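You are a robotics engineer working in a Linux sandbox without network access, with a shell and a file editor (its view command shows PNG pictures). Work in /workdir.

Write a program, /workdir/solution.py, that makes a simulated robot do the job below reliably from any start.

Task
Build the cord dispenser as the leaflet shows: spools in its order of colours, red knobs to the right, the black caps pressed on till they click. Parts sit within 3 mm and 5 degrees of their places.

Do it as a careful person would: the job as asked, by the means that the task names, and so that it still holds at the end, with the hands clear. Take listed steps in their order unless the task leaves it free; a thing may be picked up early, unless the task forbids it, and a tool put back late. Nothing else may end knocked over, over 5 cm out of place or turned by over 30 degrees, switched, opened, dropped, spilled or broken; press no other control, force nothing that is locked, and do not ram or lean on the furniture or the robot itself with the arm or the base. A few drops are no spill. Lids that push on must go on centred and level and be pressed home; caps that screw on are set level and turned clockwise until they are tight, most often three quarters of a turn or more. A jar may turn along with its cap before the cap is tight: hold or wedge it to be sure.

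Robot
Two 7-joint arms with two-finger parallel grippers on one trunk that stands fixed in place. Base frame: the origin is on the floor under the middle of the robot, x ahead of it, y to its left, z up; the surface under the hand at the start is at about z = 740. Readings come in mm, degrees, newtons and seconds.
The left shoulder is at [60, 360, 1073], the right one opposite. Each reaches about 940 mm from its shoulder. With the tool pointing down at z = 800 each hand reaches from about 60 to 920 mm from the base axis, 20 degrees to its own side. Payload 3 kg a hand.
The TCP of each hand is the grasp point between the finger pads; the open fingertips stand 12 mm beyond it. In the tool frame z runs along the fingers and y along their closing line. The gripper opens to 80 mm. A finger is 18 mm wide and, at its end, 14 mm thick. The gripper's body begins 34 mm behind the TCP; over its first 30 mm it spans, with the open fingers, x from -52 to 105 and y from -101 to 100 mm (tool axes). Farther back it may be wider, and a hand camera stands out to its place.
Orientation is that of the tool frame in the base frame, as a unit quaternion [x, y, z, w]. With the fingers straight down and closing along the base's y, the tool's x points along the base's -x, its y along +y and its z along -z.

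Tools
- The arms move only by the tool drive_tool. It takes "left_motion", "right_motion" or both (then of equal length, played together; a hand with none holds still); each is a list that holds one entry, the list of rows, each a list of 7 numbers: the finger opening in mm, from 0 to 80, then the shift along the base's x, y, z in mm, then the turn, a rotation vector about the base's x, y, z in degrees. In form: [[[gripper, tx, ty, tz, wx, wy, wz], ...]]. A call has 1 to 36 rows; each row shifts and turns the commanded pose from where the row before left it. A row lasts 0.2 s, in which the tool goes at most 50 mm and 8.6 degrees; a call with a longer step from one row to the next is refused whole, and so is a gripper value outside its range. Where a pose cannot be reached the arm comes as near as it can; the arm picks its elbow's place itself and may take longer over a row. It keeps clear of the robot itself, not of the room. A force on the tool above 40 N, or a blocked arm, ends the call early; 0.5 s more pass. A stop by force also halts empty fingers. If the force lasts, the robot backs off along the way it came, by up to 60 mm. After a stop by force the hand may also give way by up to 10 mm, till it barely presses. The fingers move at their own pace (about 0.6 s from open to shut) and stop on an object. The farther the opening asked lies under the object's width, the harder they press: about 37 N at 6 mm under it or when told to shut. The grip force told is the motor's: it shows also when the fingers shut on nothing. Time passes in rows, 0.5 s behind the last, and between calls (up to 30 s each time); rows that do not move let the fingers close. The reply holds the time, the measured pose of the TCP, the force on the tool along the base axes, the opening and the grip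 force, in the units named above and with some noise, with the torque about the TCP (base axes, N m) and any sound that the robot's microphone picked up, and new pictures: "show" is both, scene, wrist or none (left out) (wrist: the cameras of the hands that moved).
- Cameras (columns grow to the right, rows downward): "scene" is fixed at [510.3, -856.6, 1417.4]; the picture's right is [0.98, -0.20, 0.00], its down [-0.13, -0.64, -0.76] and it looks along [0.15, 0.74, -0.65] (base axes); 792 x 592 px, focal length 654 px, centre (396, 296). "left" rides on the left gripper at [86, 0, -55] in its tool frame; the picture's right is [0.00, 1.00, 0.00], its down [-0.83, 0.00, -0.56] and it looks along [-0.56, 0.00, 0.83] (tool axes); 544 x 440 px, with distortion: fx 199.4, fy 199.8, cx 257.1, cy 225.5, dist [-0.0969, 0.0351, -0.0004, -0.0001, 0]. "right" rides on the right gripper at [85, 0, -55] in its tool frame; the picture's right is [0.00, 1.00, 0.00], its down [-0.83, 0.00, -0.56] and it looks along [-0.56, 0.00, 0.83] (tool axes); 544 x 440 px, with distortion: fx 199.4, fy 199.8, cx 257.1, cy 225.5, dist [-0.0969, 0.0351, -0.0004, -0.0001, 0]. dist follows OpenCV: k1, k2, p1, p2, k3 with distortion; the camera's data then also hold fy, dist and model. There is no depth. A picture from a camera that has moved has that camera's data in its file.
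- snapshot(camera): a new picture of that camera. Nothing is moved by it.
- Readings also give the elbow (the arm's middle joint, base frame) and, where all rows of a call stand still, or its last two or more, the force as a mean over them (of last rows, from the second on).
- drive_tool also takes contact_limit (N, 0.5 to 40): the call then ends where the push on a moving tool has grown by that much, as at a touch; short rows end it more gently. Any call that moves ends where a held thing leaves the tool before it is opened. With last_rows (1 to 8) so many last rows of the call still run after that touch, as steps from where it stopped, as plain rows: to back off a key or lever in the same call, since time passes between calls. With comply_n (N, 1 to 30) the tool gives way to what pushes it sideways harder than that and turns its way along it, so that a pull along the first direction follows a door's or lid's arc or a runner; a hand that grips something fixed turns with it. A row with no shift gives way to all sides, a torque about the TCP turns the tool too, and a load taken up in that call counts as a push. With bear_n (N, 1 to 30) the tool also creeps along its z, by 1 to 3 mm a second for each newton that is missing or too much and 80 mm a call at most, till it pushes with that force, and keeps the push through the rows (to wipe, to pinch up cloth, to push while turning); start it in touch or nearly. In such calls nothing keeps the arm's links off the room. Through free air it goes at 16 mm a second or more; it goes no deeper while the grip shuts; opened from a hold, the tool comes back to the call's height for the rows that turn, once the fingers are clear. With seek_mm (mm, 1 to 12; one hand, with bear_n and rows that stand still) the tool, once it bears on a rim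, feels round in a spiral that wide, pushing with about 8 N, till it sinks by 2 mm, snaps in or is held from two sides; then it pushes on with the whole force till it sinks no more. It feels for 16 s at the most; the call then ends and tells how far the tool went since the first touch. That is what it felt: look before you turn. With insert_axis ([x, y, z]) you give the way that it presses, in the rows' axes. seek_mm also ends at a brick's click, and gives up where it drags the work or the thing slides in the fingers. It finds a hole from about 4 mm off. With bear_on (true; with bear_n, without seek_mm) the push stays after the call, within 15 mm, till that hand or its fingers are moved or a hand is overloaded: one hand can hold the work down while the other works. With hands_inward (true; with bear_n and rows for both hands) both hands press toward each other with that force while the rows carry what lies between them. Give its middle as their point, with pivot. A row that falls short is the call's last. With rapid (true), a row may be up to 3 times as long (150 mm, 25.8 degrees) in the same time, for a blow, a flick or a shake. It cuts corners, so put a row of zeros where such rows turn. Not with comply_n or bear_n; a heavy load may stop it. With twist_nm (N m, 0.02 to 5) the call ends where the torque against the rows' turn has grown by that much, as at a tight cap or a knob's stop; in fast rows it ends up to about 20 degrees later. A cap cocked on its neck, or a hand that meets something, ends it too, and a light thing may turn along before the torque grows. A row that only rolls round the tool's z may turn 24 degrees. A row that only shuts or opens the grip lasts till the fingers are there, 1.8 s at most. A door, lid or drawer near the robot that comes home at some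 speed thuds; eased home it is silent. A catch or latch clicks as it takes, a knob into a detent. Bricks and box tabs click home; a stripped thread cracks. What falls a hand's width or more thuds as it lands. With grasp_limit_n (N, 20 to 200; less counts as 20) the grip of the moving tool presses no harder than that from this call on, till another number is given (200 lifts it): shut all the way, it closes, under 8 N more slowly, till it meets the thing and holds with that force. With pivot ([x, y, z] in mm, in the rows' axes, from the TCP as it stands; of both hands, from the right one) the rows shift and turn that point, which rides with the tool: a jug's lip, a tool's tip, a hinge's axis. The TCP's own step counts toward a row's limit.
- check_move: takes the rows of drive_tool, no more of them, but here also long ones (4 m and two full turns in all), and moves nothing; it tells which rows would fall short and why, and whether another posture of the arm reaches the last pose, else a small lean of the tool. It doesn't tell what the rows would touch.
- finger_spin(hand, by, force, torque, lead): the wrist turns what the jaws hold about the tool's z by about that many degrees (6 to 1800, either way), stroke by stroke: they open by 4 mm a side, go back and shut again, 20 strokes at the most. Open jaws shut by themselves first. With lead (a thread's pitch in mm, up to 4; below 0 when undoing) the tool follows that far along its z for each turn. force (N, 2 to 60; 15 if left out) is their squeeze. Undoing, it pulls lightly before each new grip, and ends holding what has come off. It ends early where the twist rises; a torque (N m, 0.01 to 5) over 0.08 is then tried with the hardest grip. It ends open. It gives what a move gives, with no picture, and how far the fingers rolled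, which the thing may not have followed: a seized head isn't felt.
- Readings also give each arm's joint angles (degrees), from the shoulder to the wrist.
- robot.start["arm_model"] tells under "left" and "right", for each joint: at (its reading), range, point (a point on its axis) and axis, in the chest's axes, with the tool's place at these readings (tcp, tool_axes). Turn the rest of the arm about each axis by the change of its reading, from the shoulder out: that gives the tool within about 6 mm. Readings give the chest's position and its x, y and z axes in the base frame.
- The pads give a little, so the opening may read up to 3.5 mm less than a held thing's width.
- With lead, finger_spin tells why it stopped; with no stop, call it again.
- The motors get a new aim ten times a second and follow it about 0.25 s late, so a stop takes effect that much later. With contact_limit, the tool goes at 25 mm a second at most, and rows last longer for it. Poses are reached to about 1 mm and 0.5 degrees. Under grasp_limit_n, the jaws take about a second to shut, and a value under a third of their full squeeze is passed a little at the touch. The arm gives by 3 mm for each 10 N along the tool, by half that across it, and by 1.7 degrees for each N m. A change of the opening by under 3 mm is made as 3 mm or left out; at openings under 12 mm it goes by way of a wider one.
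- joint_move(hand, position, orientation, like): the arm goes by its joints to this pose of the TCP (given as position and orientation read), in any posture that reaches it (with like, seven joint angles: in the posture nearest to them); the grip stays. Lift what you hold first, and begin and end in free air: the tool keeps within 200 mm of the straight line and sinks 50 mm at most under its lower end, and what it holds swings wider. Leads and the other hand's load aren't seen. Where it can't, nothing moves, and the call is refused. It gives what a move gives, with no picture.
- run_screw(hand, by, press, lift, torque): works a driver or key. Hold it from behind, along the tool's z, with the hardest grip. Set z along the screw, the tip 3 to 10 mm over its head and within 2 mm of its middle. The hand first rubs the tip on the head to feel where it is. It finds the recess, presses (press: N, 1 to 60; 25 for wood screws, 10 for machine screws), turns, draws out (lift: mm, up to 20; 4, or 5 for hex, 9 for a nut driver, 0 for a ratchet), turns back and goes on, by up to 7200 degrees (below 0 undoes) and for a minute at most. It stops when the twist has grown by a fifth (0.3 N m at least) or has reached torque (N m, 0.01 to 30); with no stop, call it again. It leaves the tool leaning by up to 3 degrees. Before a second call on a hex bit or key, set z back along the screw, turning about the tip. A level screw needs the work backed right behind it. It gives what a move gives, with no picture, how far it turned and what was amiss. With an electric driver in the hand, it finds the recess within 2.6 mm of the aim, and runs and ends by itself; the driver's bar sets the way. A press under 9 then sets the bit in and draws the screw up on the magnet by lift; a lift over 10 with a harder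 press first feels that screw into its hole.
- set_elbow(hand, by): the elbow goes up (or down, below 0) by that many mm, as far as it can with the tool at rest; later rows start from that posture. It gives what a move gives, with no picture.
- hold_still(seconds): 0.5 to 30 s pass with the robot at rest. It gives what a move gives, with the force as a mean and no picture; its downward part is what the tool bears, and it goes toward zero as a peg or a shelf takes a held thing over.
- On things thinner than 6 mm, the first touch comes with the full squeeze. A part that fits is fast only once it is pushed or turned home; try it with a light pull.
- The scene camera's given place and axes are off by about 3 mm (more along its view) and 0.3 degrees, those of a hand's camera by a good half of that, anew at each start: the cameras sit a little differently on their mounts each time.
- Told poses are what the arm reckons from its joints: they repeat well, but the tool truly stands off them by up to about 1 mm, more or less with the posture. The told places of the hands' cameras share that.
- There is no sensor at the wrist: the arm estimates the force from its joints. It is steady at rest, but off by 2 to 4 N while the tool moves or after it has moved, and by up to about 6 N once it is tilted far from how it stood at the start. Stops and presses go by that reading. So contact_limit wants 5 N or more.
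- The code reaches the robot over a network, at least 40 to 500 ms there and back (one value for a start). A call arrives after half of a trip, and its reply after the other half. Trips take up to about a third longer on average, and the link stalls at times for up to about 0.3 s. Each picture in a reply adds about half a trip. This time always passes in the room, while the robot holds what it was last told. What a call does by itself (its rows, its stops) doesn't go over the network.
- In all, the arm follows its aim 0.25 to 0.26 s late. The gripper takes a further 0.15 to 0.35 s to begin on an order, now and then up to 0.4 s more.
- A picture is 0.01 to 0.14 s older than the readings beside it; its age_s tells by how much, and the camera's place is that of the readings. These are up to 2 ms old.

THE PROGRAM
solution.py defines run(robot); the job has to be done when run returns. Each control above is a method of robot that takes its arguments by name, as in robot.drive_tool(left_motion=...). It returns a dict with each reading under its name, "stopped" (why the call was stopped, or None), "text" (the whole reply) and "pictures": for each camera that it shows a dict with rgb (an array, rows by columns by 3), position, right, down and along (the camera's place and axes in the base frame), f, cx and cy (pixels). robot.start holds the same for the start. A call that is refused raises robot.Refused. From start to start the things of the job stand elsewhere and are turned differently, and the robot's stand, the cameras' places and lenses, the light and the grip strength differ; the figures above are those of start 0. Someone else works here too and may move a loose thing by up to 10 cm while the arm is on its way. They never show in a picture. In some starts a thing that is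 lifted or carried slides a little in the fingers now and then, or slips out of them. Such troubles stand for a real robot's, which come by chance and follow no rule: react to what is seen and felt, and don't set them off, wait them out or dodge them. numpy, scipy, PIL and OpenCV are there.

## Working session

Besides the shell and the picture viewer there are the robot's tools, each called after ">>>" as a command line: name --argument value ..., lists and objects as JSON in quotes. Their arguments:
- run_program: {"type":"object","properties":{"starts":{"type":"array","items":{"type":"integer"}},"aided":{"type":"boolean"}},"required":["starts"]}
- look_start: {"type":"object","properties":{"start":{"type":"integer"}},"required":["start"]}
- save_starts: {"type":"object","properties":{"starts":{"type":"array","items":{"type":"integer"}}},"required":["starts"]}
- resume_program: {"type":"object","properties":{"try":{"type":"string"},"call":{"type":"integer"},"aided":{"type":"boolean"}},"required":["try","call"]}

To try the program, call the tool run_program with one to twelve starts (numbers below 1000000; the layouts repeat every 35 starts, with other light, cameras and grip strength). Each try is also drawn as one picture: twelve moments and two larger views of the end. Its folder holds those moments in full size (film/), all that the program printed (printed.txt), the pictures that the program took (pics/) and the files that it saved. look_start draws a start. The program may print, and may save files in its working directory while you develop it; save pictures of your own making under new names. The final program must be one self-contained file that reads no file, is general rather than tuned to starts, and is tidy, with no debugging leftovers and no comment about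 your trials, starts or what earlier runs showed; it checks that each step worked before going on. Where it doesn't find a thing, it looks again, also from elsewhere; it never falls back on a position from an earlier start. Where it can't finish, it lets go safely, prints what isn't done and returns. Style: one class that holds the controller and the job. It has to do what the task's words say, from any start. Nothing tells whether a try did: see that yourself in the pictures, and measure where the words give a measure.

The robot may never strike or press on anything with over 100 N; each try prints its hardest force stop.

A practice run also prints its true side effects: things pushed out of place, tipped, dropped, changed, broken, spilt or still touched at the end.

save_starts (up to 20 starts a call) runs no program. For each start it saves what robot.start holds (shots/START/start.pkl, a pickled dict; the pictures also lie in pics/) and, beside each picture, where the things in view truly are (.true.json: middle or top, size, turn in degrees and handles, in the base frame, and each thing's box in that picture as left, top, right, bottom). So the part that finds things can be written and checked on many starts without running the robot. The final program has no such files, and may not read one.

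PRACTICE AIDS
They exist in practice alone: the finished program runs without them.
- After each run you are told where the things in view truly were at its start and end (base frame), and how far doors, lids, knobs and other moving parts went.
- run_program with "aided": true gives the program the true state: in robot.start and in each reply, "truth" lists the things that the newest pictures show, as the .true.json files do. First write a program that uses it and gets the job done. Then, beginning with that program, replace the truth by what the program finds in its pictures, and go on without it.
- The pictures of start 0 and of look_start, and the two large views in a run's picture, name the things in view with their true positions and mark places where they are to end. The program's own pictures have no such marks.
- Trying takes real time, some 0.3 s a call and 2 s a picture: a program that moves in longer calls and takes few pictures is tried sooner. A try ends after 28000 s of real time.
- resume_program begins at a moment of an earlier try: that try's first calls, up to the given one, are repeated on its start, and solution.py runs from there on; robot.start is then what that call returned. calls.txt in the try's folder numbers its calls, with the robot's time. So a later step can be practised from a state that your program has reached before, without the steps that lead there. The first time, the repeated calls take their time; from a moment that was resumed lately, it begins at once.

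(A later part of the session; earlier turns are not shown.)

View /workdir/w/m0.png

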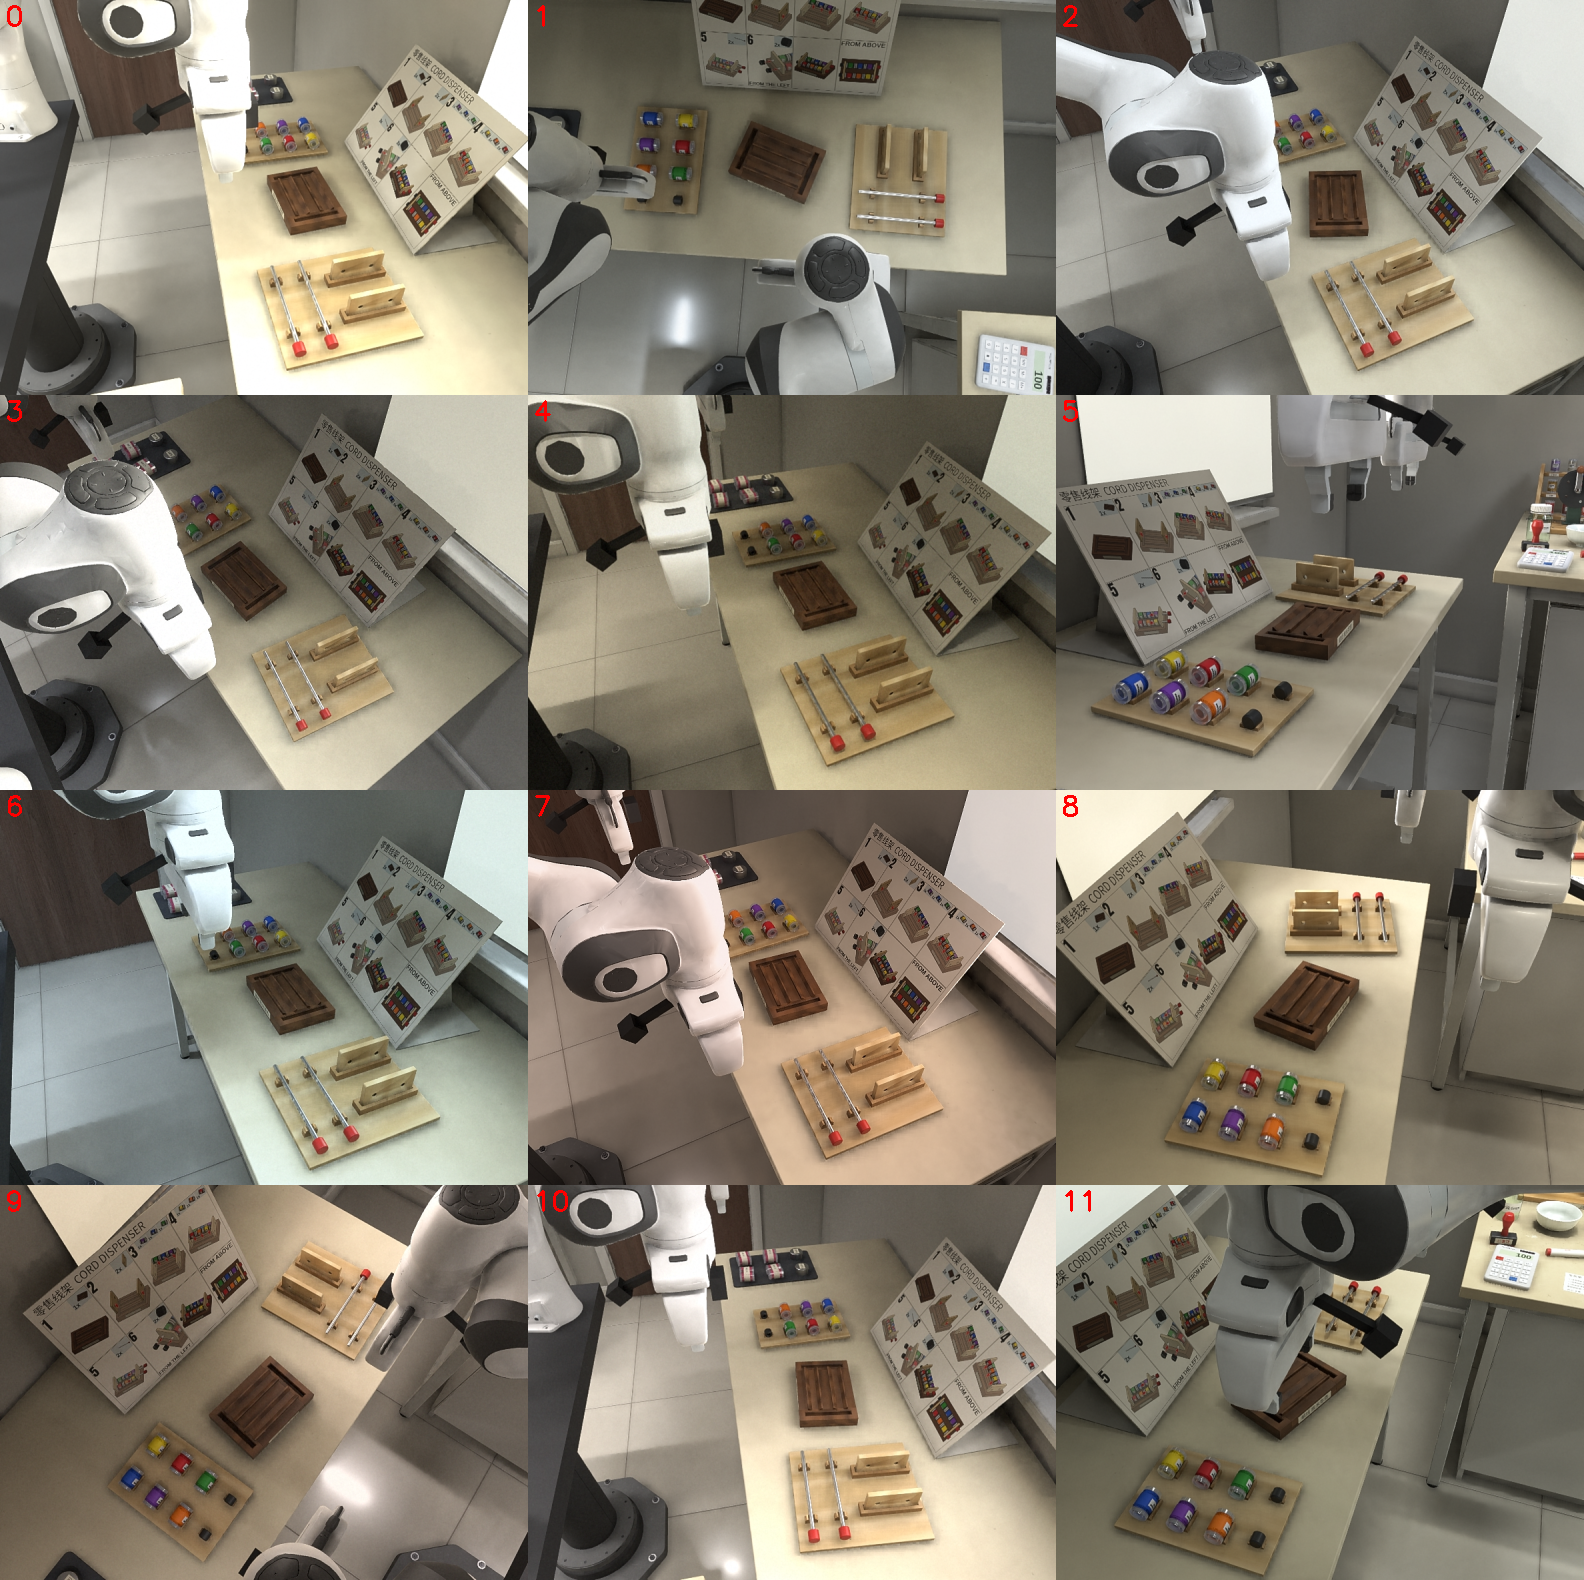

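View /workdir/w/m12.png

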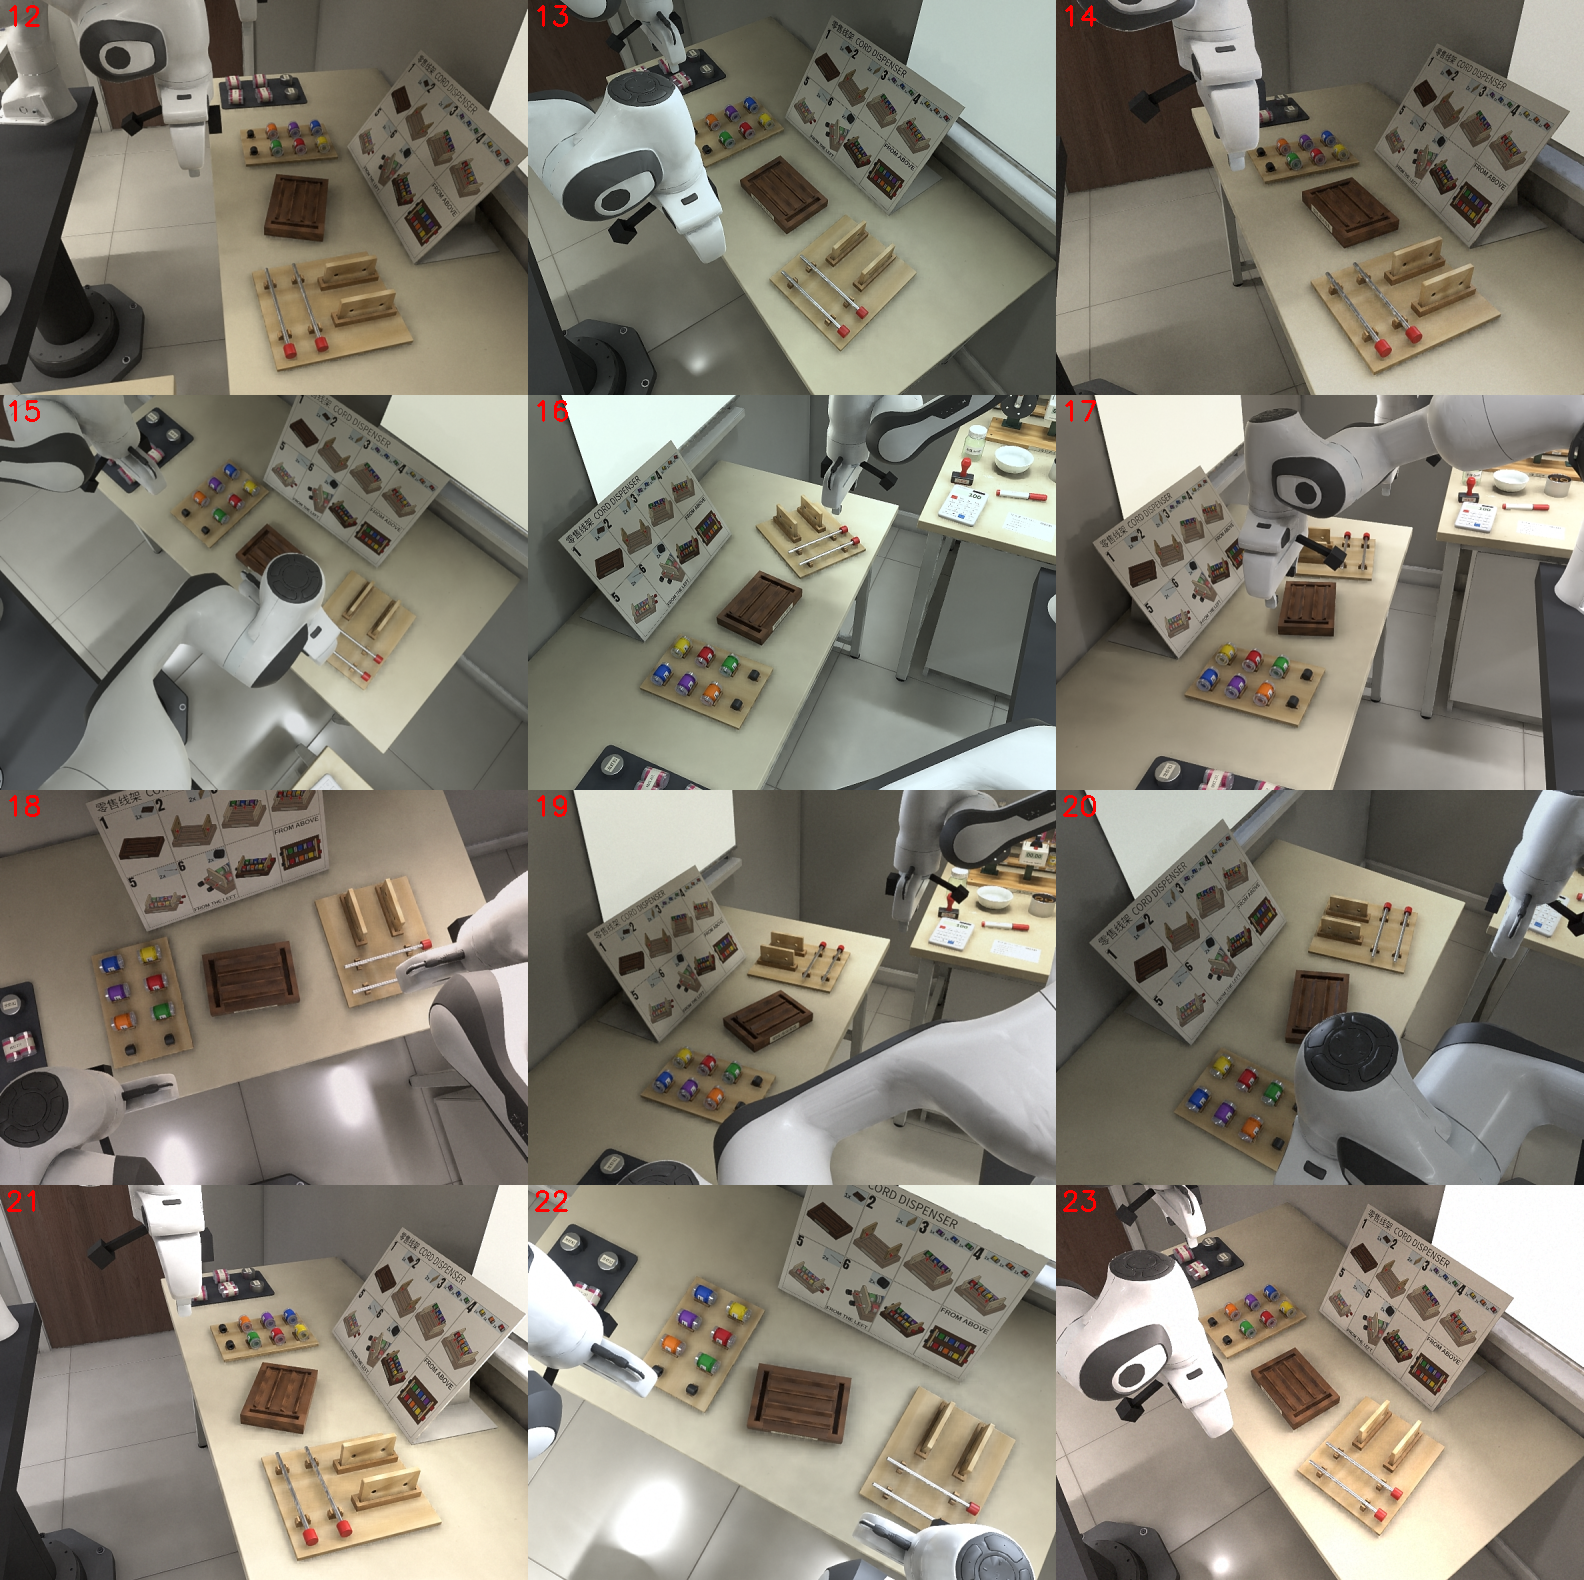

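View /workdir/w/m24.png

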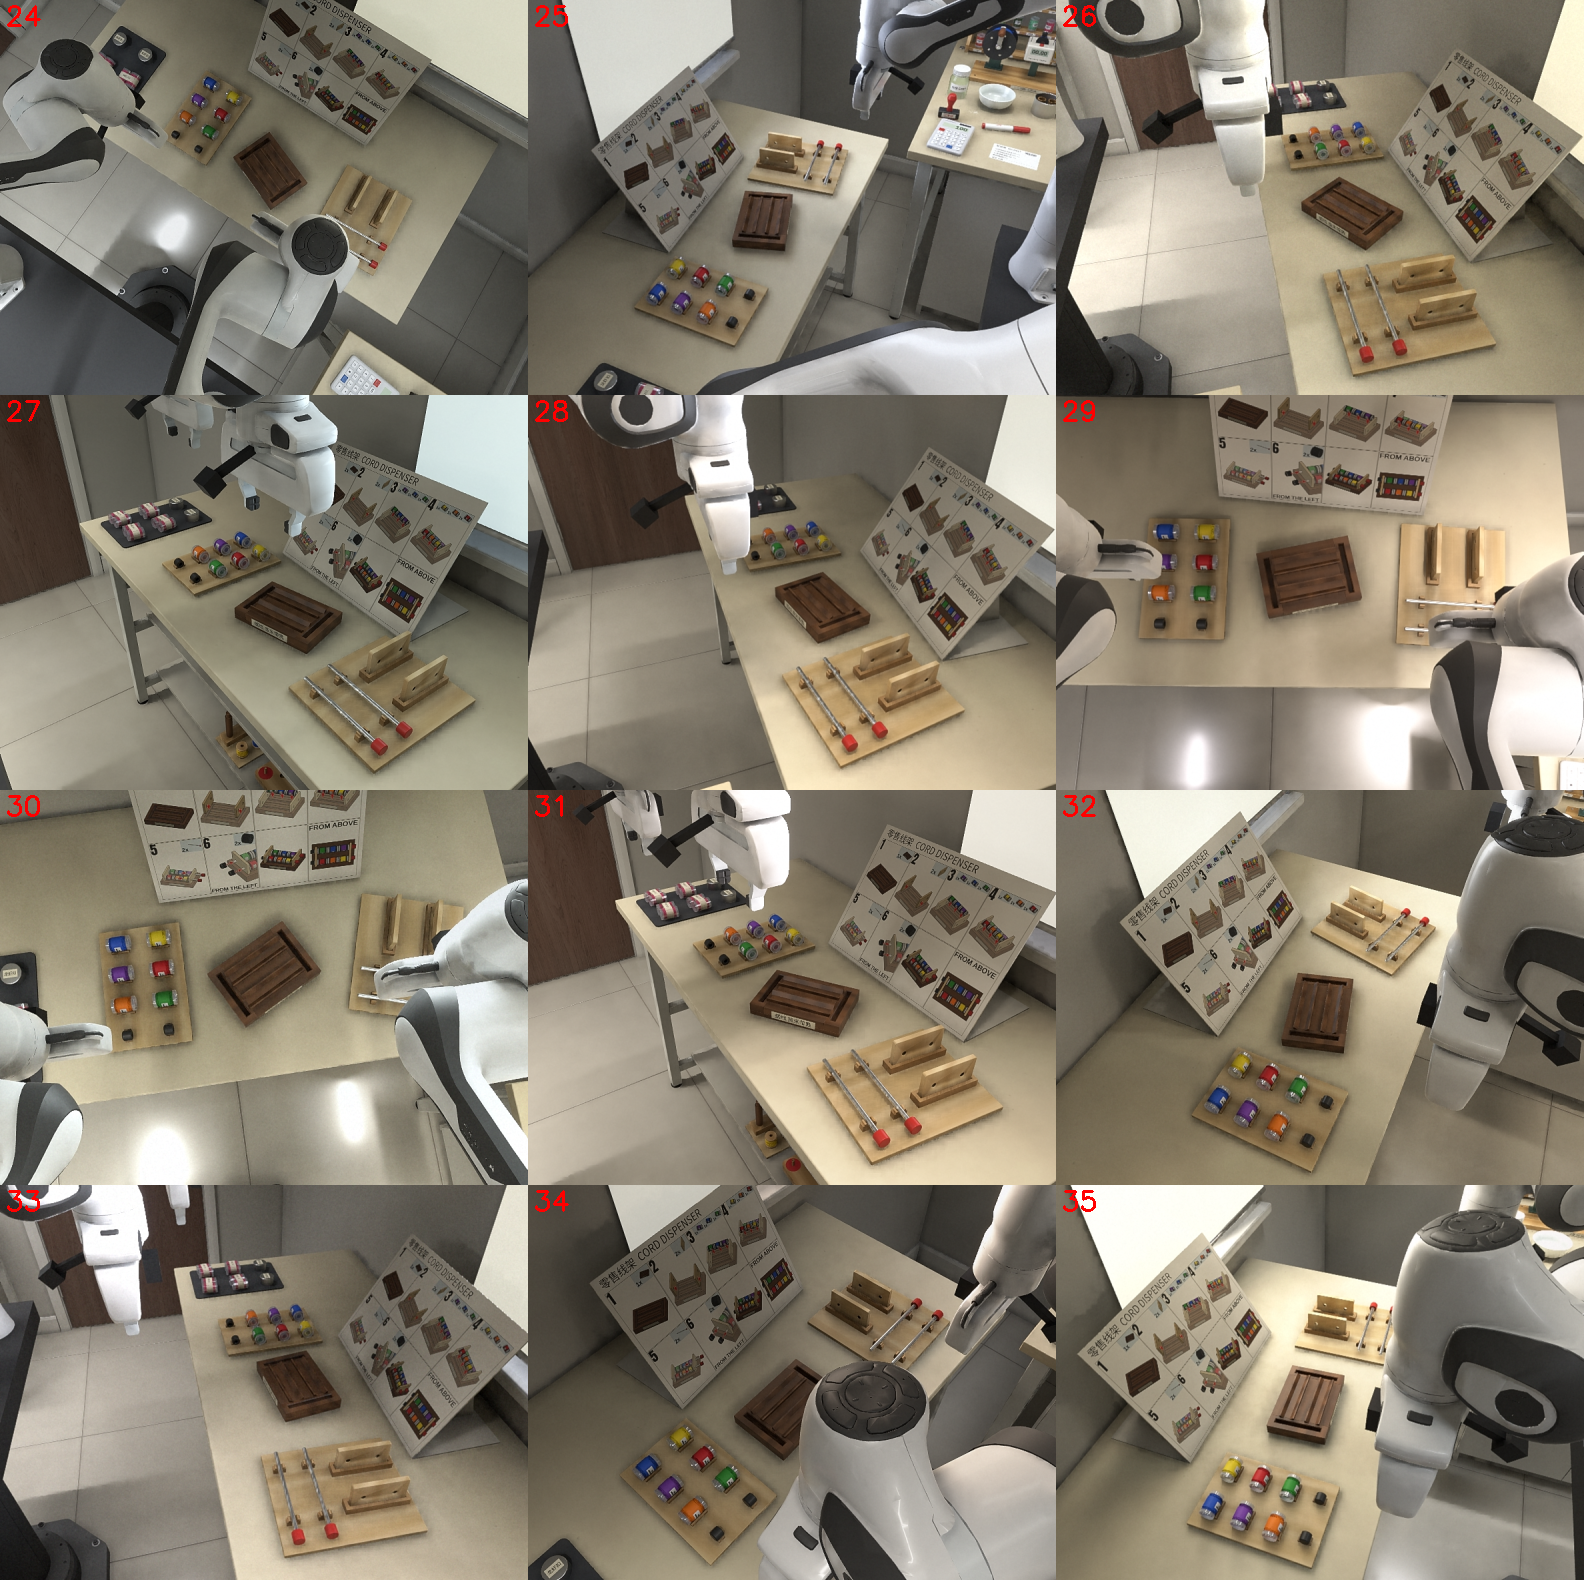

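```bash
cd /workdir; python3 - <<'E'
import json,pickle
import numpy as np
for s in range(35):
    T={}
    for c in ['scene','left','right']:
        for t in json.load(open(f'shots/{s}/pics/000_{c}.true.json'))['things']:
            T[(t['name'],tuple(t['centre']))]=t
    out=[]
    for k,t in sorted(T.items()):
        if 'cord spool' in k[0] or k[0] in('rod cap','spool rod','dispenser cheek'):
            out.append(f"{k[0].replace(' cord spool','').replace('dispenser ','').replace('spool ','').replace('rod cap','cap')[:4]}({t['centre'][0]:.0f},{t['centre'][1]:.0f},{t['yaw']:.0f})")
    print(s,' '.join(out))
E
```

```text
0 cana(829,80,0) cher(767,80,0) coba(829,160,0) chee(783,-372,-87) chee(786,-452,-87) fern(705,80,0) iris(767,160,0) cap(644,80,180) cap(644,160,180) rod(634,-419,-177) rod(689,-417,-177) tang(705,160,0)
1 cana(829,130,0) cher(767,130,0) coba(829,210,0) chee(782,-400,-91) chee(784,-320,-91) fern(705,130,0) iris(767,210,0) cap(644,130,180) cap(644,210,180) rod(632,-358,179) rod(687,-359,179) tang(705,210,0)
2 cana(879,80,0) cher(817,80,0) coba(879,160,0) chee(845,-451,-90) chee(846,-371,-90) fern(755,80,0) iris(817,160,0) cap(694,80,180) cap(694,160,180) rod(695,-412,180) rod(750,-412,180) tang(755,160,0)
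3 cana(829,-20,0) cher(767,-20,0) coba(829,60,0) chee(783,-564,-100) chee(797,-486,-100) fern(705,-20,0) iris(767,60,0) cap(644,-20,180) cap(644,60,180) rod(642,-499,170) rod(696,-509,170) tang(705,60,0)
4 cana(879,80,0) cher(817,80,0) coba(879,160,0) chee(832,-356,-86) chee(837,-435,-86) fern(755,80,0) iris(817,160,0) cap(694,80,180) cap(694,160,180) rod(685,-406,-176) rod(740,-402,-176) tang(755,160,0)
5 cana(829,130,0) cher(767,130,0) coba(829,210,0) chee(792,-399,-93) chee(797,-320,-93) fern(705,130,0) iris(767,210,0) cap(644,130,180) cap(644,210,180) rod(644,-352,177) rod(699,-355,177) tang(705,210,0)
6 cana(829,130,0) cher(767,130,0) coba(829,210,0) chee(786,-399,-90) chee(786,-319,-90) fern(705,130,0) iris(767,210,0) cap(644,130,180) cap(644,210,180) rod(636,-360,180) rod(691,-360,180) tang(705,210,0)
7 cana(879,130,0) cher(817,130,0) coba(879,210,0) chee(844,-402,-93) chee(848,-322,-93) fern(755,130,0) iris(817,210,0) cap(694,130,180) cap(694,210,180) rod(695,-355,177) rod(750,-358,177) tang(755,210,0)
8 cana(879,130,0) cher(817,130,0) coba(879,210,0) chee(814,-307,-77) chee(831,-385,-77) fern(755,130,0) iris(817,210,0) cap(694,130,180) cap(694,210,180) rod(676,-380,-167) rod(730,-368,-167) tang(755,210,0)
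9 cana(879,130,0) cher(817,130,0) coba(879,210,0) chee(834,-325,-88) chee(837,-405,-88) fern(755,130,0) iris(817,210,0) cap(694,130,180) cap(694,210,180) rod(685,-372,-178) rod(740,-370,-178) tang(755,210,0)
10 cana(829,130,0) cher(767,130,0) coba(829,210,0) chee(793,-406,-95) chee(800,-326,-95) fern(705,130,0) iris(767,210,0) cap(644,130,180) cap(644,210,180) rod(647,-354,175) rod(701,-359,175) tang(705,210,0)
11 cana(879,80,0) cher(817,80,0) coba(879,160,0) chee(834,-458,-92) chee(837,-378,-92) fern(755,80,0) iris(817,160,0) cap(694,80,180) cap(694,160,180) rod(685,-412,178) rod(740,-414,178) tang(755,160,0)
12 cana(829,30,0) cher(767,30,0) coba(829,110,0) chee(774,-411,-85) chee(781,-490,-85) fern(705,30,0) iris(767,110,0) cap(644,30,180) cap(644,110,180) rod(628,-464,-175) rod(683,-460,-175) tang(705,110,0)
13 cana(829,80,0) cher(767,80,0) coba(829,160,0) chee(770,-357,-81) chee(783,-436,-81) fern(705,80,0) iris(767,160,0) cap(644,80,180) cap(644,160,180) rod(628,-421,-171) rod(682,-413,-171) tang(705,160,0)
14 cana(829,80,0) cher(767,80,0) coba(829,160,0) chee(782,-355,-85) chee(789,-435,-85) fern(705,80,0) iris(767,160,0) cap(644,80,180) cap(644,160,180) rod(636,-409,-175) rod(691,-405,-175) tang(705,160,0)
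15 cana(829,80,0) cher(767,80,0) coba(829,160,0) chee(778,-362,-86) chee(784,-442,-86) fern(705,80,0) iris(767,160,0) cap(644,80,180) cap(644,160,180) rod(631,-414,-176) rod(686,-410,-176) tang(705,160,0)
16 cana(879,130,0) cher(817,130,0) coba(879,210,0) chee(787,-415,-125) chee(833,-350,-125) fern(755,130,0) iris(817,210,0) cap(694,130,180) cap(694,210,180) rod(687,-297,145) rod(732,-328,145) tang(755,210,0)
17 cana(827,122,-3) cher(765,125,-3) coba(831,202,-3) chee(775,-307,-81) chee(788,-386,-81) fern(703,128,-3) iris(769,205,-3) cap(643,131,177) cap(647,211,177) rod(633,-370,-171) rod(687,-362,-171) tang(707,208,-3)
18 cana(829,80,0) cher(767,80,0) coba(829,160,0) chee(791,-354,-89) chee(792,-434,-89) fern(705,80,0) iris(767,160,0) cap(644,80,180) cap(644,160,180) rod(641,-396,-179) rod(696,-396,-179) tang(705,160,0)
19 cana(829,-20,0) cher(767,-20,0) coba(829,60,0) chee(789,-462,-88) chee(792,-542,-88) fern(705,-20,0) iris(767,60,0) cap(644,-20,180) cap(644,60,180) rod(640,-508,-178) rod(695,-506,-178) tang(705,60,0)
20 cana(879,130,0) cher(817,130,0) coba(879,210,0) chee(824,-313,-79) chee(840,-391,-79) fern(755,130,0) iris(817,210,0) cap(694,130,180) cap(694,210,180) rod(685,-383,-169) rod(739,-372,-169) tang(755,210,0)
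21 cana(829,80,0) cher(767,80,0) coba(829,160,0) chee(785,-435,-92) chee(788,-355,-92) fern(705,80,0) iris(767,160,0) cap(644,80,180) cap(644,160,180) rod(636,-392,178) rod(691,-393,178) tang(705,160,0)
22 cana(879,130,0) cher(817,130,0) coba(879,210,0) chee(841,-399,-93) chee(845,-319,-93) fern(755,130,0) iris(817,210,0) cap(694,130,180) cap(694,210,180) rod(692,-352,177) rod(747,-355,177) tang(755,210,0)
23 cana(829,80,0) cher(767,80,0) coba(829,160,0) chee(774,-336,-76) chee(793,-413,-76) fern(705,80,0) iris(767,160,0) cap(644,80,180) cap(644,160,180) rod(637,-412,-166) rod(691,-399,-166) tang(705,160,0)
24 cana(829,80,0) cher(767,80,0) coba(829,160,0) chee(778,-373,-87) chee(782,-453,-87) fern(705,80,0) iris(767,160,0) cap(644,80,180) cap(644,160,180) rod(630,-421,-177) rod(684,-419,-177) tang(705,160,0)
25 cana(829,-20,0) cher(767,-20,0) coba(829,60,0) chee(780,-466,-83) chee(790,-545,-83) fern(705,-20,0) iris(767,60,0) cap(644,-20,180) cap(644,60,180) rod(636,-525,-173) rod(690,-518,-173) tang(705,60,0)
26 cana(879,130,0) cher(817,130,0) coba(879,210,0) chee(845,-410,-90) chee(845,-330,-90) fern(755,130,0) iris(817,210,0) cap(694,130,180) cap(694,210,180) rod(694,-371,-180) rod(749,-371,-180) tang(755,210,0)
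27 cana(829,130,0) cher(767,130,0) coba(829,210,0) chee(788,-404,-91) chee(789,-324,-91) fern(705,130,0) iris(767,210,0) cap(644,130,180) cap(644,210,180) rod(638,-363,179) rod(693,-364,179) tang(705,210,0)
28 cana(879,130,0) cher(817,130,0) coba(879,210,0) chee(822,-313,-83) chee(832,-392,-83) fern(755,130,0) iris(817,210,0) cap(694,130,180) cap(694,210,180) rod(678,-373,-173) rod(732,-366,-173) tang(755,210,0)
29 cana(829,80,0) cher(767,80,0) coba(829,160,0) chee(782,-448,-94) chee(787,-369,-94) fern(705,80,0) iris(767,160,0) cap(644,80,180) cap(644,160,180) rod(634,-400,176) rod(689,-403,176) tang(705,160,0)
30 cana(829,80,0) cher(767,80,0) coba(829,160,0) chee(763,-462,-107) chee(786,-385,-107) fern(705,80,0) iris(767,160,0) cap(644,80,180) cap(644,160,180) rod(630,-381,163) rod(683,-397,163) tang(705,160,0)
31 cana(829,130,0) cher(767,130,0) coba(829,210,0) chee(781,-405,-97) chee(791,-325,-97) fern(705,130,0) iris(767,210,0) cap(644,130,180) cap(644,210,180) rod(636,-348,173) rod(691,-355,173) tang(705,210,0)
32 cana(879,130,0) cher(817,130,0) coba(879,210,0) chee(829,-415,-104) chee(848,-338,-104) fern(755,130,0) iris(817,210,0) cap(694,130,180) cap(694,210,180) rod(692,-342,166) rod(745,-355,166) tang(755,210,0)
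33 cana(879,130,0) cher(817,130,0) coba(879,210,0) chee(841,-394,-93) chee(845,-314,-93) fern(755,130,0) iris(817,210,0) cap(694,130,180) cap(694,210,180) rod(692,-347,177) rod(747,-350,177) tang(755,210,0)
34 cana(879,130,0) cher(817,130,0) coba(879,210,0) chee(830,-327,-89) chee(831,-407,-89) fern(755,130,0) iris(817,210,0) cap(694,130,180) cap(694,210,180) rod(680,-370,-179) rod(735,-369,-179) tang(755,210,0)
```

```bash
mkdir -p /workdir/dev; cd /workdir; cat > dev/base.py <<'E'
import numpy as np
from scipy.spatial.transform import Rotation as Rot
DOWN=np.diag([-1.,1,-1])
CAM_P=np.array([85.5,0,-55.]); CAM_A=np.array([-0.5635,0,0.826])
def rz(a): return Rot.from_euler('z',a,degrees=True).as_matrix()
def ry(a): return Rot.from_euler('y',a,degrees=True).as_matrix()
def rx(a): return Rot.from_euler('x',a,degrees=True).as_matrix()
def ori(yaw=0,pitch=0,roll=0):
    # pitch>0: fingers lean away from the camera side (outward); pitch<0: camera looks more straight down
    return rz(yaw)@ry(-pitch)@rx(roll)@DOWN
class B:
    def __init__(s,robot):
        s.r=robot; s.last=robot.start; s.grip={'left':80.,'right':80.}
        for h in s.grip: s.grip[h]=min(80.,float(s.last[h+'_grip_width']))
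    def pose(s,h):
        return np.array(s.last[h+'_position'],float),Rot.from_quat(s.last[h+'_orientation']).as_matrix()
    def drive(s,**k):
        s.last=s.r.drive_tool(**k)
        if s.last['stopped']: print('STOP',s.last['stopped'])
        return s.last
    def go(s,h,p,R=None,g=None,step=45,astep=8,**k):
        p0,R0=s.pose(h)
        if R is None: R=R0
        if g is not None: s.grip[h]=g
        d=np.array(p,float)-p0; w=np.degrees(Rot.from_matrix(R@R0.T).as_rotvec())
        n=int(max(1,np.ceil(np.linalg.norm(d)/step),np.ceil(np.linalg.norm(w)/astep)))
        row=[float(s.grip[h])]+list(map(float,d/n))+list(map(float,w/n))
        while n>0:
            m=min(n,36); n-=m
            r=s.drive(**{h+'_motion':[[row]*m]},**k)
            if r['stopped']: break
        p1,R1=s.pose(h)
        return r
    def rel(s,h,d,**k):
        return s.go(h,s.pose(h)[0]+np.array(d,float),**k)
    def look(s,h,t,dist,R,**k):
        p=np.array(t,float)-R@(CAM_A*dist+CAM_P)
        s.go(h,p,R,**k)
        print(h,'look',np.round(p),'err',np.round(s.pose(h)[0]-p,1),s.last[h+'_joint angles'])
        return s.snap(h)
    def snap(s,h):
        r=s.r.snapshot(camera=h)
        return r['pictures'][h]
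    def st(s,h,tag=''):
        l=s.last
        print(tag,h,'t',l['time_s'],'p',l[h+'_position'],'F',l[h+'_force'],'M',l[h+'_moment'],'w',l[h+'_grip_width'],'gf',l[h+'_finger_force'],'stop',l['stopped'])
E
cat > solution.py <<'E'
import sys,os
sys.path.insert(0,'/workdir/dev')
from base import *
def run(robot):
    b=B(robot)
    print(os.getcwd())
    P=[749,-135,770]
    b.go('left',[600,260,1000],ori())
    b.look('right',P,170,ori(0,-10))
    print(b.last['text'])
    r=robot.snapshot(camera='right'); print(r['text'],r.keys())
    b.look('right',P,150,ori(0,-34))
    b.look('right',[749,-200,770],140,ori(90,0))
    b.look('right',[749,-150,770],170,ori(90,20))
    b.go('right',[720,-300,920],ori(90,0))
    b.look('right',[785,-452,790],170,ori(90,20))
    b.go('right',[720,-400,920],ori(0,0))
    b.look('right',[730,-414,770],200,ori(0,-25))
    b.look('right',[660,-340,770],110,ori(0,-25))
    b.look('right',[660,-500,770],110,ori(0,-25))
    b.go('right',[600,-400,950],ori(0,0))
    b.look('left',[740,120,760],190,ori(0,-25))
    b.look('left',[680,120,760],110,ori(0,-30))
    b.go('left',[680,120,900],ori(-90,0))
    b.look('left',[680,160,760],140,ori(-90,10))
    b.go('left',[680,120,900],ori(0,0))
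    b.look('left',[680,80,760],150,ori(60,5))
    b.go('left',[680,120,950],ori(0,0))
    b.look('left',[980,-130,880],260,ori(-15,20))
    robot.snapshot(camera='scene')
E
```

```text
(no output)
```

>>> run_program --starts '[0]' --aided true

```text
start 0: the program ran to its end; ended at 57 s after 35 calls; force stops 1, the hardest at 40 N; side effects: none; picture: runs/003_start0/film.png
truly, at the start (base frame, mm): dispenser plinth middle [749.0, -135.0, 757.0], turned -86.0 degrees; dispenser cheek middle [783.0, -372.0, 781.0], turned -87.0 degrees; dispenser cheek middle [786.0, -452.0, 781.0], turned -87.0 degrees; cherry cord spool middle [767.0, 80.0, 765.0], turned 0.0 degrees; tangerine cord spool middle [705.0, 160.0, 765.0], turned 0.0 degrees; canary cord spool middle [829.0, 80.0, 765.0], turned 0.0 degrees; fern cord spool middle [705.0, 80.0, 765.0], turned 0.0 degrees; cobalt cord spool middle [829.0, 160.0, 765.0], turned 0.0 degrees; iris cord spool middle [767.0, 160.0, 765.0], turned 0.0 degrees; spool rod middle [634.0, -419.0, 767.0], turned -177.0 degrees; spool rod middle [689.0, -417.0, 767.0], turned -177.0 degrees; rod cap middle [644.0, 160.0, 761.0], turned 180.0 degrees; rod cap middle [644.0, 80.0, 761.0], turned 180.0 degrees; spool board middle [740.0, 120.0, 749.0], turned -90.0 degrees; rod board middle [730.0, -414.0, 753.0], turned -87.0 degrees; spool pack middle [622.0, 375.0, 759.0], turned -95.0 degrees
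truly, at the end (base frame, mm): dispenser plinth middle [749.0, -135.0, 757.0], turned -86.0 degrees; dispenser cheek middle [788.0, -392.0, 781.0], turned -90.0 degrees; dispenser cheek middle [787.0, -472.0, 781.0], turned -90.0 degrees; cherry cord spool middle [767.0, 80.0, 765.0], turned 0.0 degrees; canary cord spool middle [829.0, 80.0, 765.0], turned 0.0 degrees; fern cord spool middle [705.0, 80.0, 765.0], turned 0.0 degrees; cobalt cord spool middle [829.0, 160.0, 765.0], turned 0.0 degrees; iris cord spool middle [767.0, 160.0, 765.0], turned 0.0 degrees; spool rod middle [637.0, -436.0, 767.0], turned 179.0 degrees; spool rod middle [691.0, -442.0, 767.0], turned 179.0 degrees; rod board middle [732.0, -432.0, 753.0], turned -90.0 degrees; leaflet middle [1020.0, -125.0, 873.0], turned -90.0 degrees; spool board middle [740.0, 120.0, 749.0], turned -90.0 degrees
/workdir/runs/003_start0
right look [ 754. -135.  856.] err [-0.1 -0.4  1.1] [13.4, 53.8, 6.1, 66.0, -2.3, 70.1, 18.3]
time_s: 3.9
left_position: [599.5, 259.6, 1000.6]
left_orientation: [0.0, 1.0, 0.0, 0.001]
left_force: [0.7, -0.7, -0.8]
left_moment: [0.03, 0.02, -0.1]
left_grip_width: 80.0
left_finger_force: 0.1
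left_joint angles: [7.2, 4.8, 3.4, 123.6, -0.4, 51.5, 10.8]
left_elbow: [167.0, 342.2, 1380.9]
right_position: [753.6, -135.4, 857.0]
right_orientation: [0.0, 0.996, -0.002, -0.089]
right_force: [0.2, -0.9, 0.1]
right_moment: [0.1, -0.07, -0.17]
right_grip_width: 80.0
right_finger_force: 0.1
right_joint angles: [13.4, 53.8, 6.1, 66.0, -2.3, 70.1, 18.3]
right_elbow: [353.2, -281.0, 1193.0]
right joints allow a turn about the tool's z of: [110.0, -240.0]
chest position: [-0.3, -0.0, 1073.1]
chest axes: [[1.0, 0.0, 0.0002], [0.0, 1.0, 0.0001], [-0.0002, -0.0001, 1.0]]
taken dict_keys(['stopped', 'text', 'taken', 'truth', 'pictures'])
right look [ 788. -135.  827.] err [-22.5  -0.4  18.7] [14.1, 74.0, 6.7, 30.1, -0.9, 93.6, 16.9]
right look [ 749. -193.  831.] err [-0.2  1.5  1. ] [-1.6, 46.9, 18.8, 87.3, -18.3, 48.4, -66.5]
right look [ 749. -189.  847.] err [ 0.2 -1.2 -0.8] [-15.5, 48.2, 31.3, 91.2, -4.3, 43.1, -80.4]
right look [ 785. -491.  867.] err [ 0.1 -0.5 -0.8] [-32.0, 54.2, 26.1, 71.6, -2.0, 62.7, -104.0]
right look [ 752. -414.  881.] err [0.4 0.7 2. ] [-5.1, 58.9, 2.2, 51.7, -3.3, 94.4, -3.1]
right look [ 696. -340.  793.] err [-0.5 -1.2 -1.8] [-1.3, 51.6, 3.8, 79.3, -2.3, 73.9, 2.6]
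STOP stopped in row 3 (right hand): the force on the tool passed its limit at 40 N (the readings are from after the stop); the commanded pose is now the measured one
right look [ 696. -500.  793.] err [  0.  101.7   0.4] [-4.7, 51.5, 2.2, 79.2, -3.3, 74.0, -1.6]
left look [764. 120. 862.] err [-15.8  13.4  13.4] [14.4, 71.4, 5.9, 30.5, 1.1, 99.9, 17.5]
left look [718. 120. 779.] err [ 7.9  5.4 30.7] [14.8, 78.1, 7.4, 28.0, 1.0, 100.4, 18.0]
left look [680. 164. 821.] err [ 0.6 -0.4  1.1] [-7.9, 40.0, 25.4, 105.7, -10.2, 35.8, -70.1]
left look [677.  76. 829.] err [-0.2  0.3 -0.9] [34.1, 41.2, -9.6, 96.3, 1.6, 42.8, 85.2]
left look [ 872. -101. 1009.] err [-62.3  71.2 -18.8] [27.5, 66.8, 2.5, 27.9, -6.3, 72.3, 19.4]
```

```bash
cd /workdir; ls runs/003_start0 runs/003_start0/pics; cat runs/003_start0/calls.txt | head -20; cat > dev/mont.py <<'E'
import cv2,sys,numpy as np
def mont(files,out,scale=2,cols=2,crop=None):
    ims=[]
    for f in files:
        im=cv2.imread(f) if isinstance(f,str) else f
        if crop: im=im[crop[1]:crop[3],crop[0]:crop[2]]
        im=cv2.resize(im,None,fx=scale,fy=scale,interpolation=cv2.INTER_CUBIC if scale>=1 else cv2.INTER_AREA)
        if isinstance(f,str): cv2.putText(im,f.split('/')[-1][:-4],(5,18),0,0.6,(0,0,255),2)
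        ims.append(im)
    h=max(i.shape[0] for i in ims); w=max(i.shape[1] for i in ims)
    ims=[cv2.copyMakeBorder(i,0,h-i.shape[0],0,w-i.shape[1],0) for i in ims]
    while len(ims)%cols: ims.append(np.zeros_like(ims[0]))
    cv2.imwrite(out,np.vstack([np.hstack(ims[i:i+cols]) for i in range(0,len(ims),cols)]))
if __name__=='__main__':
    out=sys.argv[1]; scale=float(sys.argv[2]); cols=int(sys.argv[3]); crop=eval(sys.argv[4])
    mont(sys.argv[5:],out,scale,cols,crop)
E
```

```text
runs/003_start0:
calls.txt
film
film.png
pics
printed.txt
solution.py

runs/003_start0/pics:
000_left.json
000_left.png
000_right.json
000_right.png
000_scene.json
000_scene.png
003_right.json
003_right.png
004_right.json
004_right.png
007_right.json
007_right.png
009_right.json
009_right.png
012_right.json
012_right.png
016_right.json
016_right.png
020_right.json
020_right.png
022_right.json
022_right.png
025_right.json
025_right.png
029_left.json
029_left.png
031_left.json
031_left.png
035_left.json
035_left.png
039_left.json
039_left.png
043_left.json
043_left.png
044_scene.json
044_scene.png
1 1.3 s drive_tool
2 3.9 s drive_tool
3 4.3 s snapshot
4 5.0 s snapshot
5 6.8 s drive_tool
6 7.3 s snapshot
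7 10.8 s drive_tool
8 11.3 s snapshot
9 13.1 s drive_tool
10 13.6 s snapshot
11 16.2 s drive_tool
12 18.5 s drive_tool
13 18.9 s snapshot
14 22.5 s drive_tool
15 25.1 s drive_tool
16 25.5 s snapshot
17 28.0 s drive_tool
18 28.4 s snapshot
19 30.1 s drive_tool
20 30.6 s snapshot
```

```bash
cd /workdir; P=runs/003_start0/pics; python3 dev/mont.py w/a.png 1.8 2 None $P/003_right.png $P/007_right.png $P/009_right.png $P/012_right.png;  python3 dev/mont.py w/b.png 1.8 2 None $P/016_right.png $P/020_right.png $P/022_right.png $P/025_right.png; python3 dev/mont.py w/c.png 1.8 2 None $P/029_left.png $P/031_left.png $P/035_left.png $P/039_left.png
```

```text
(no output)
```

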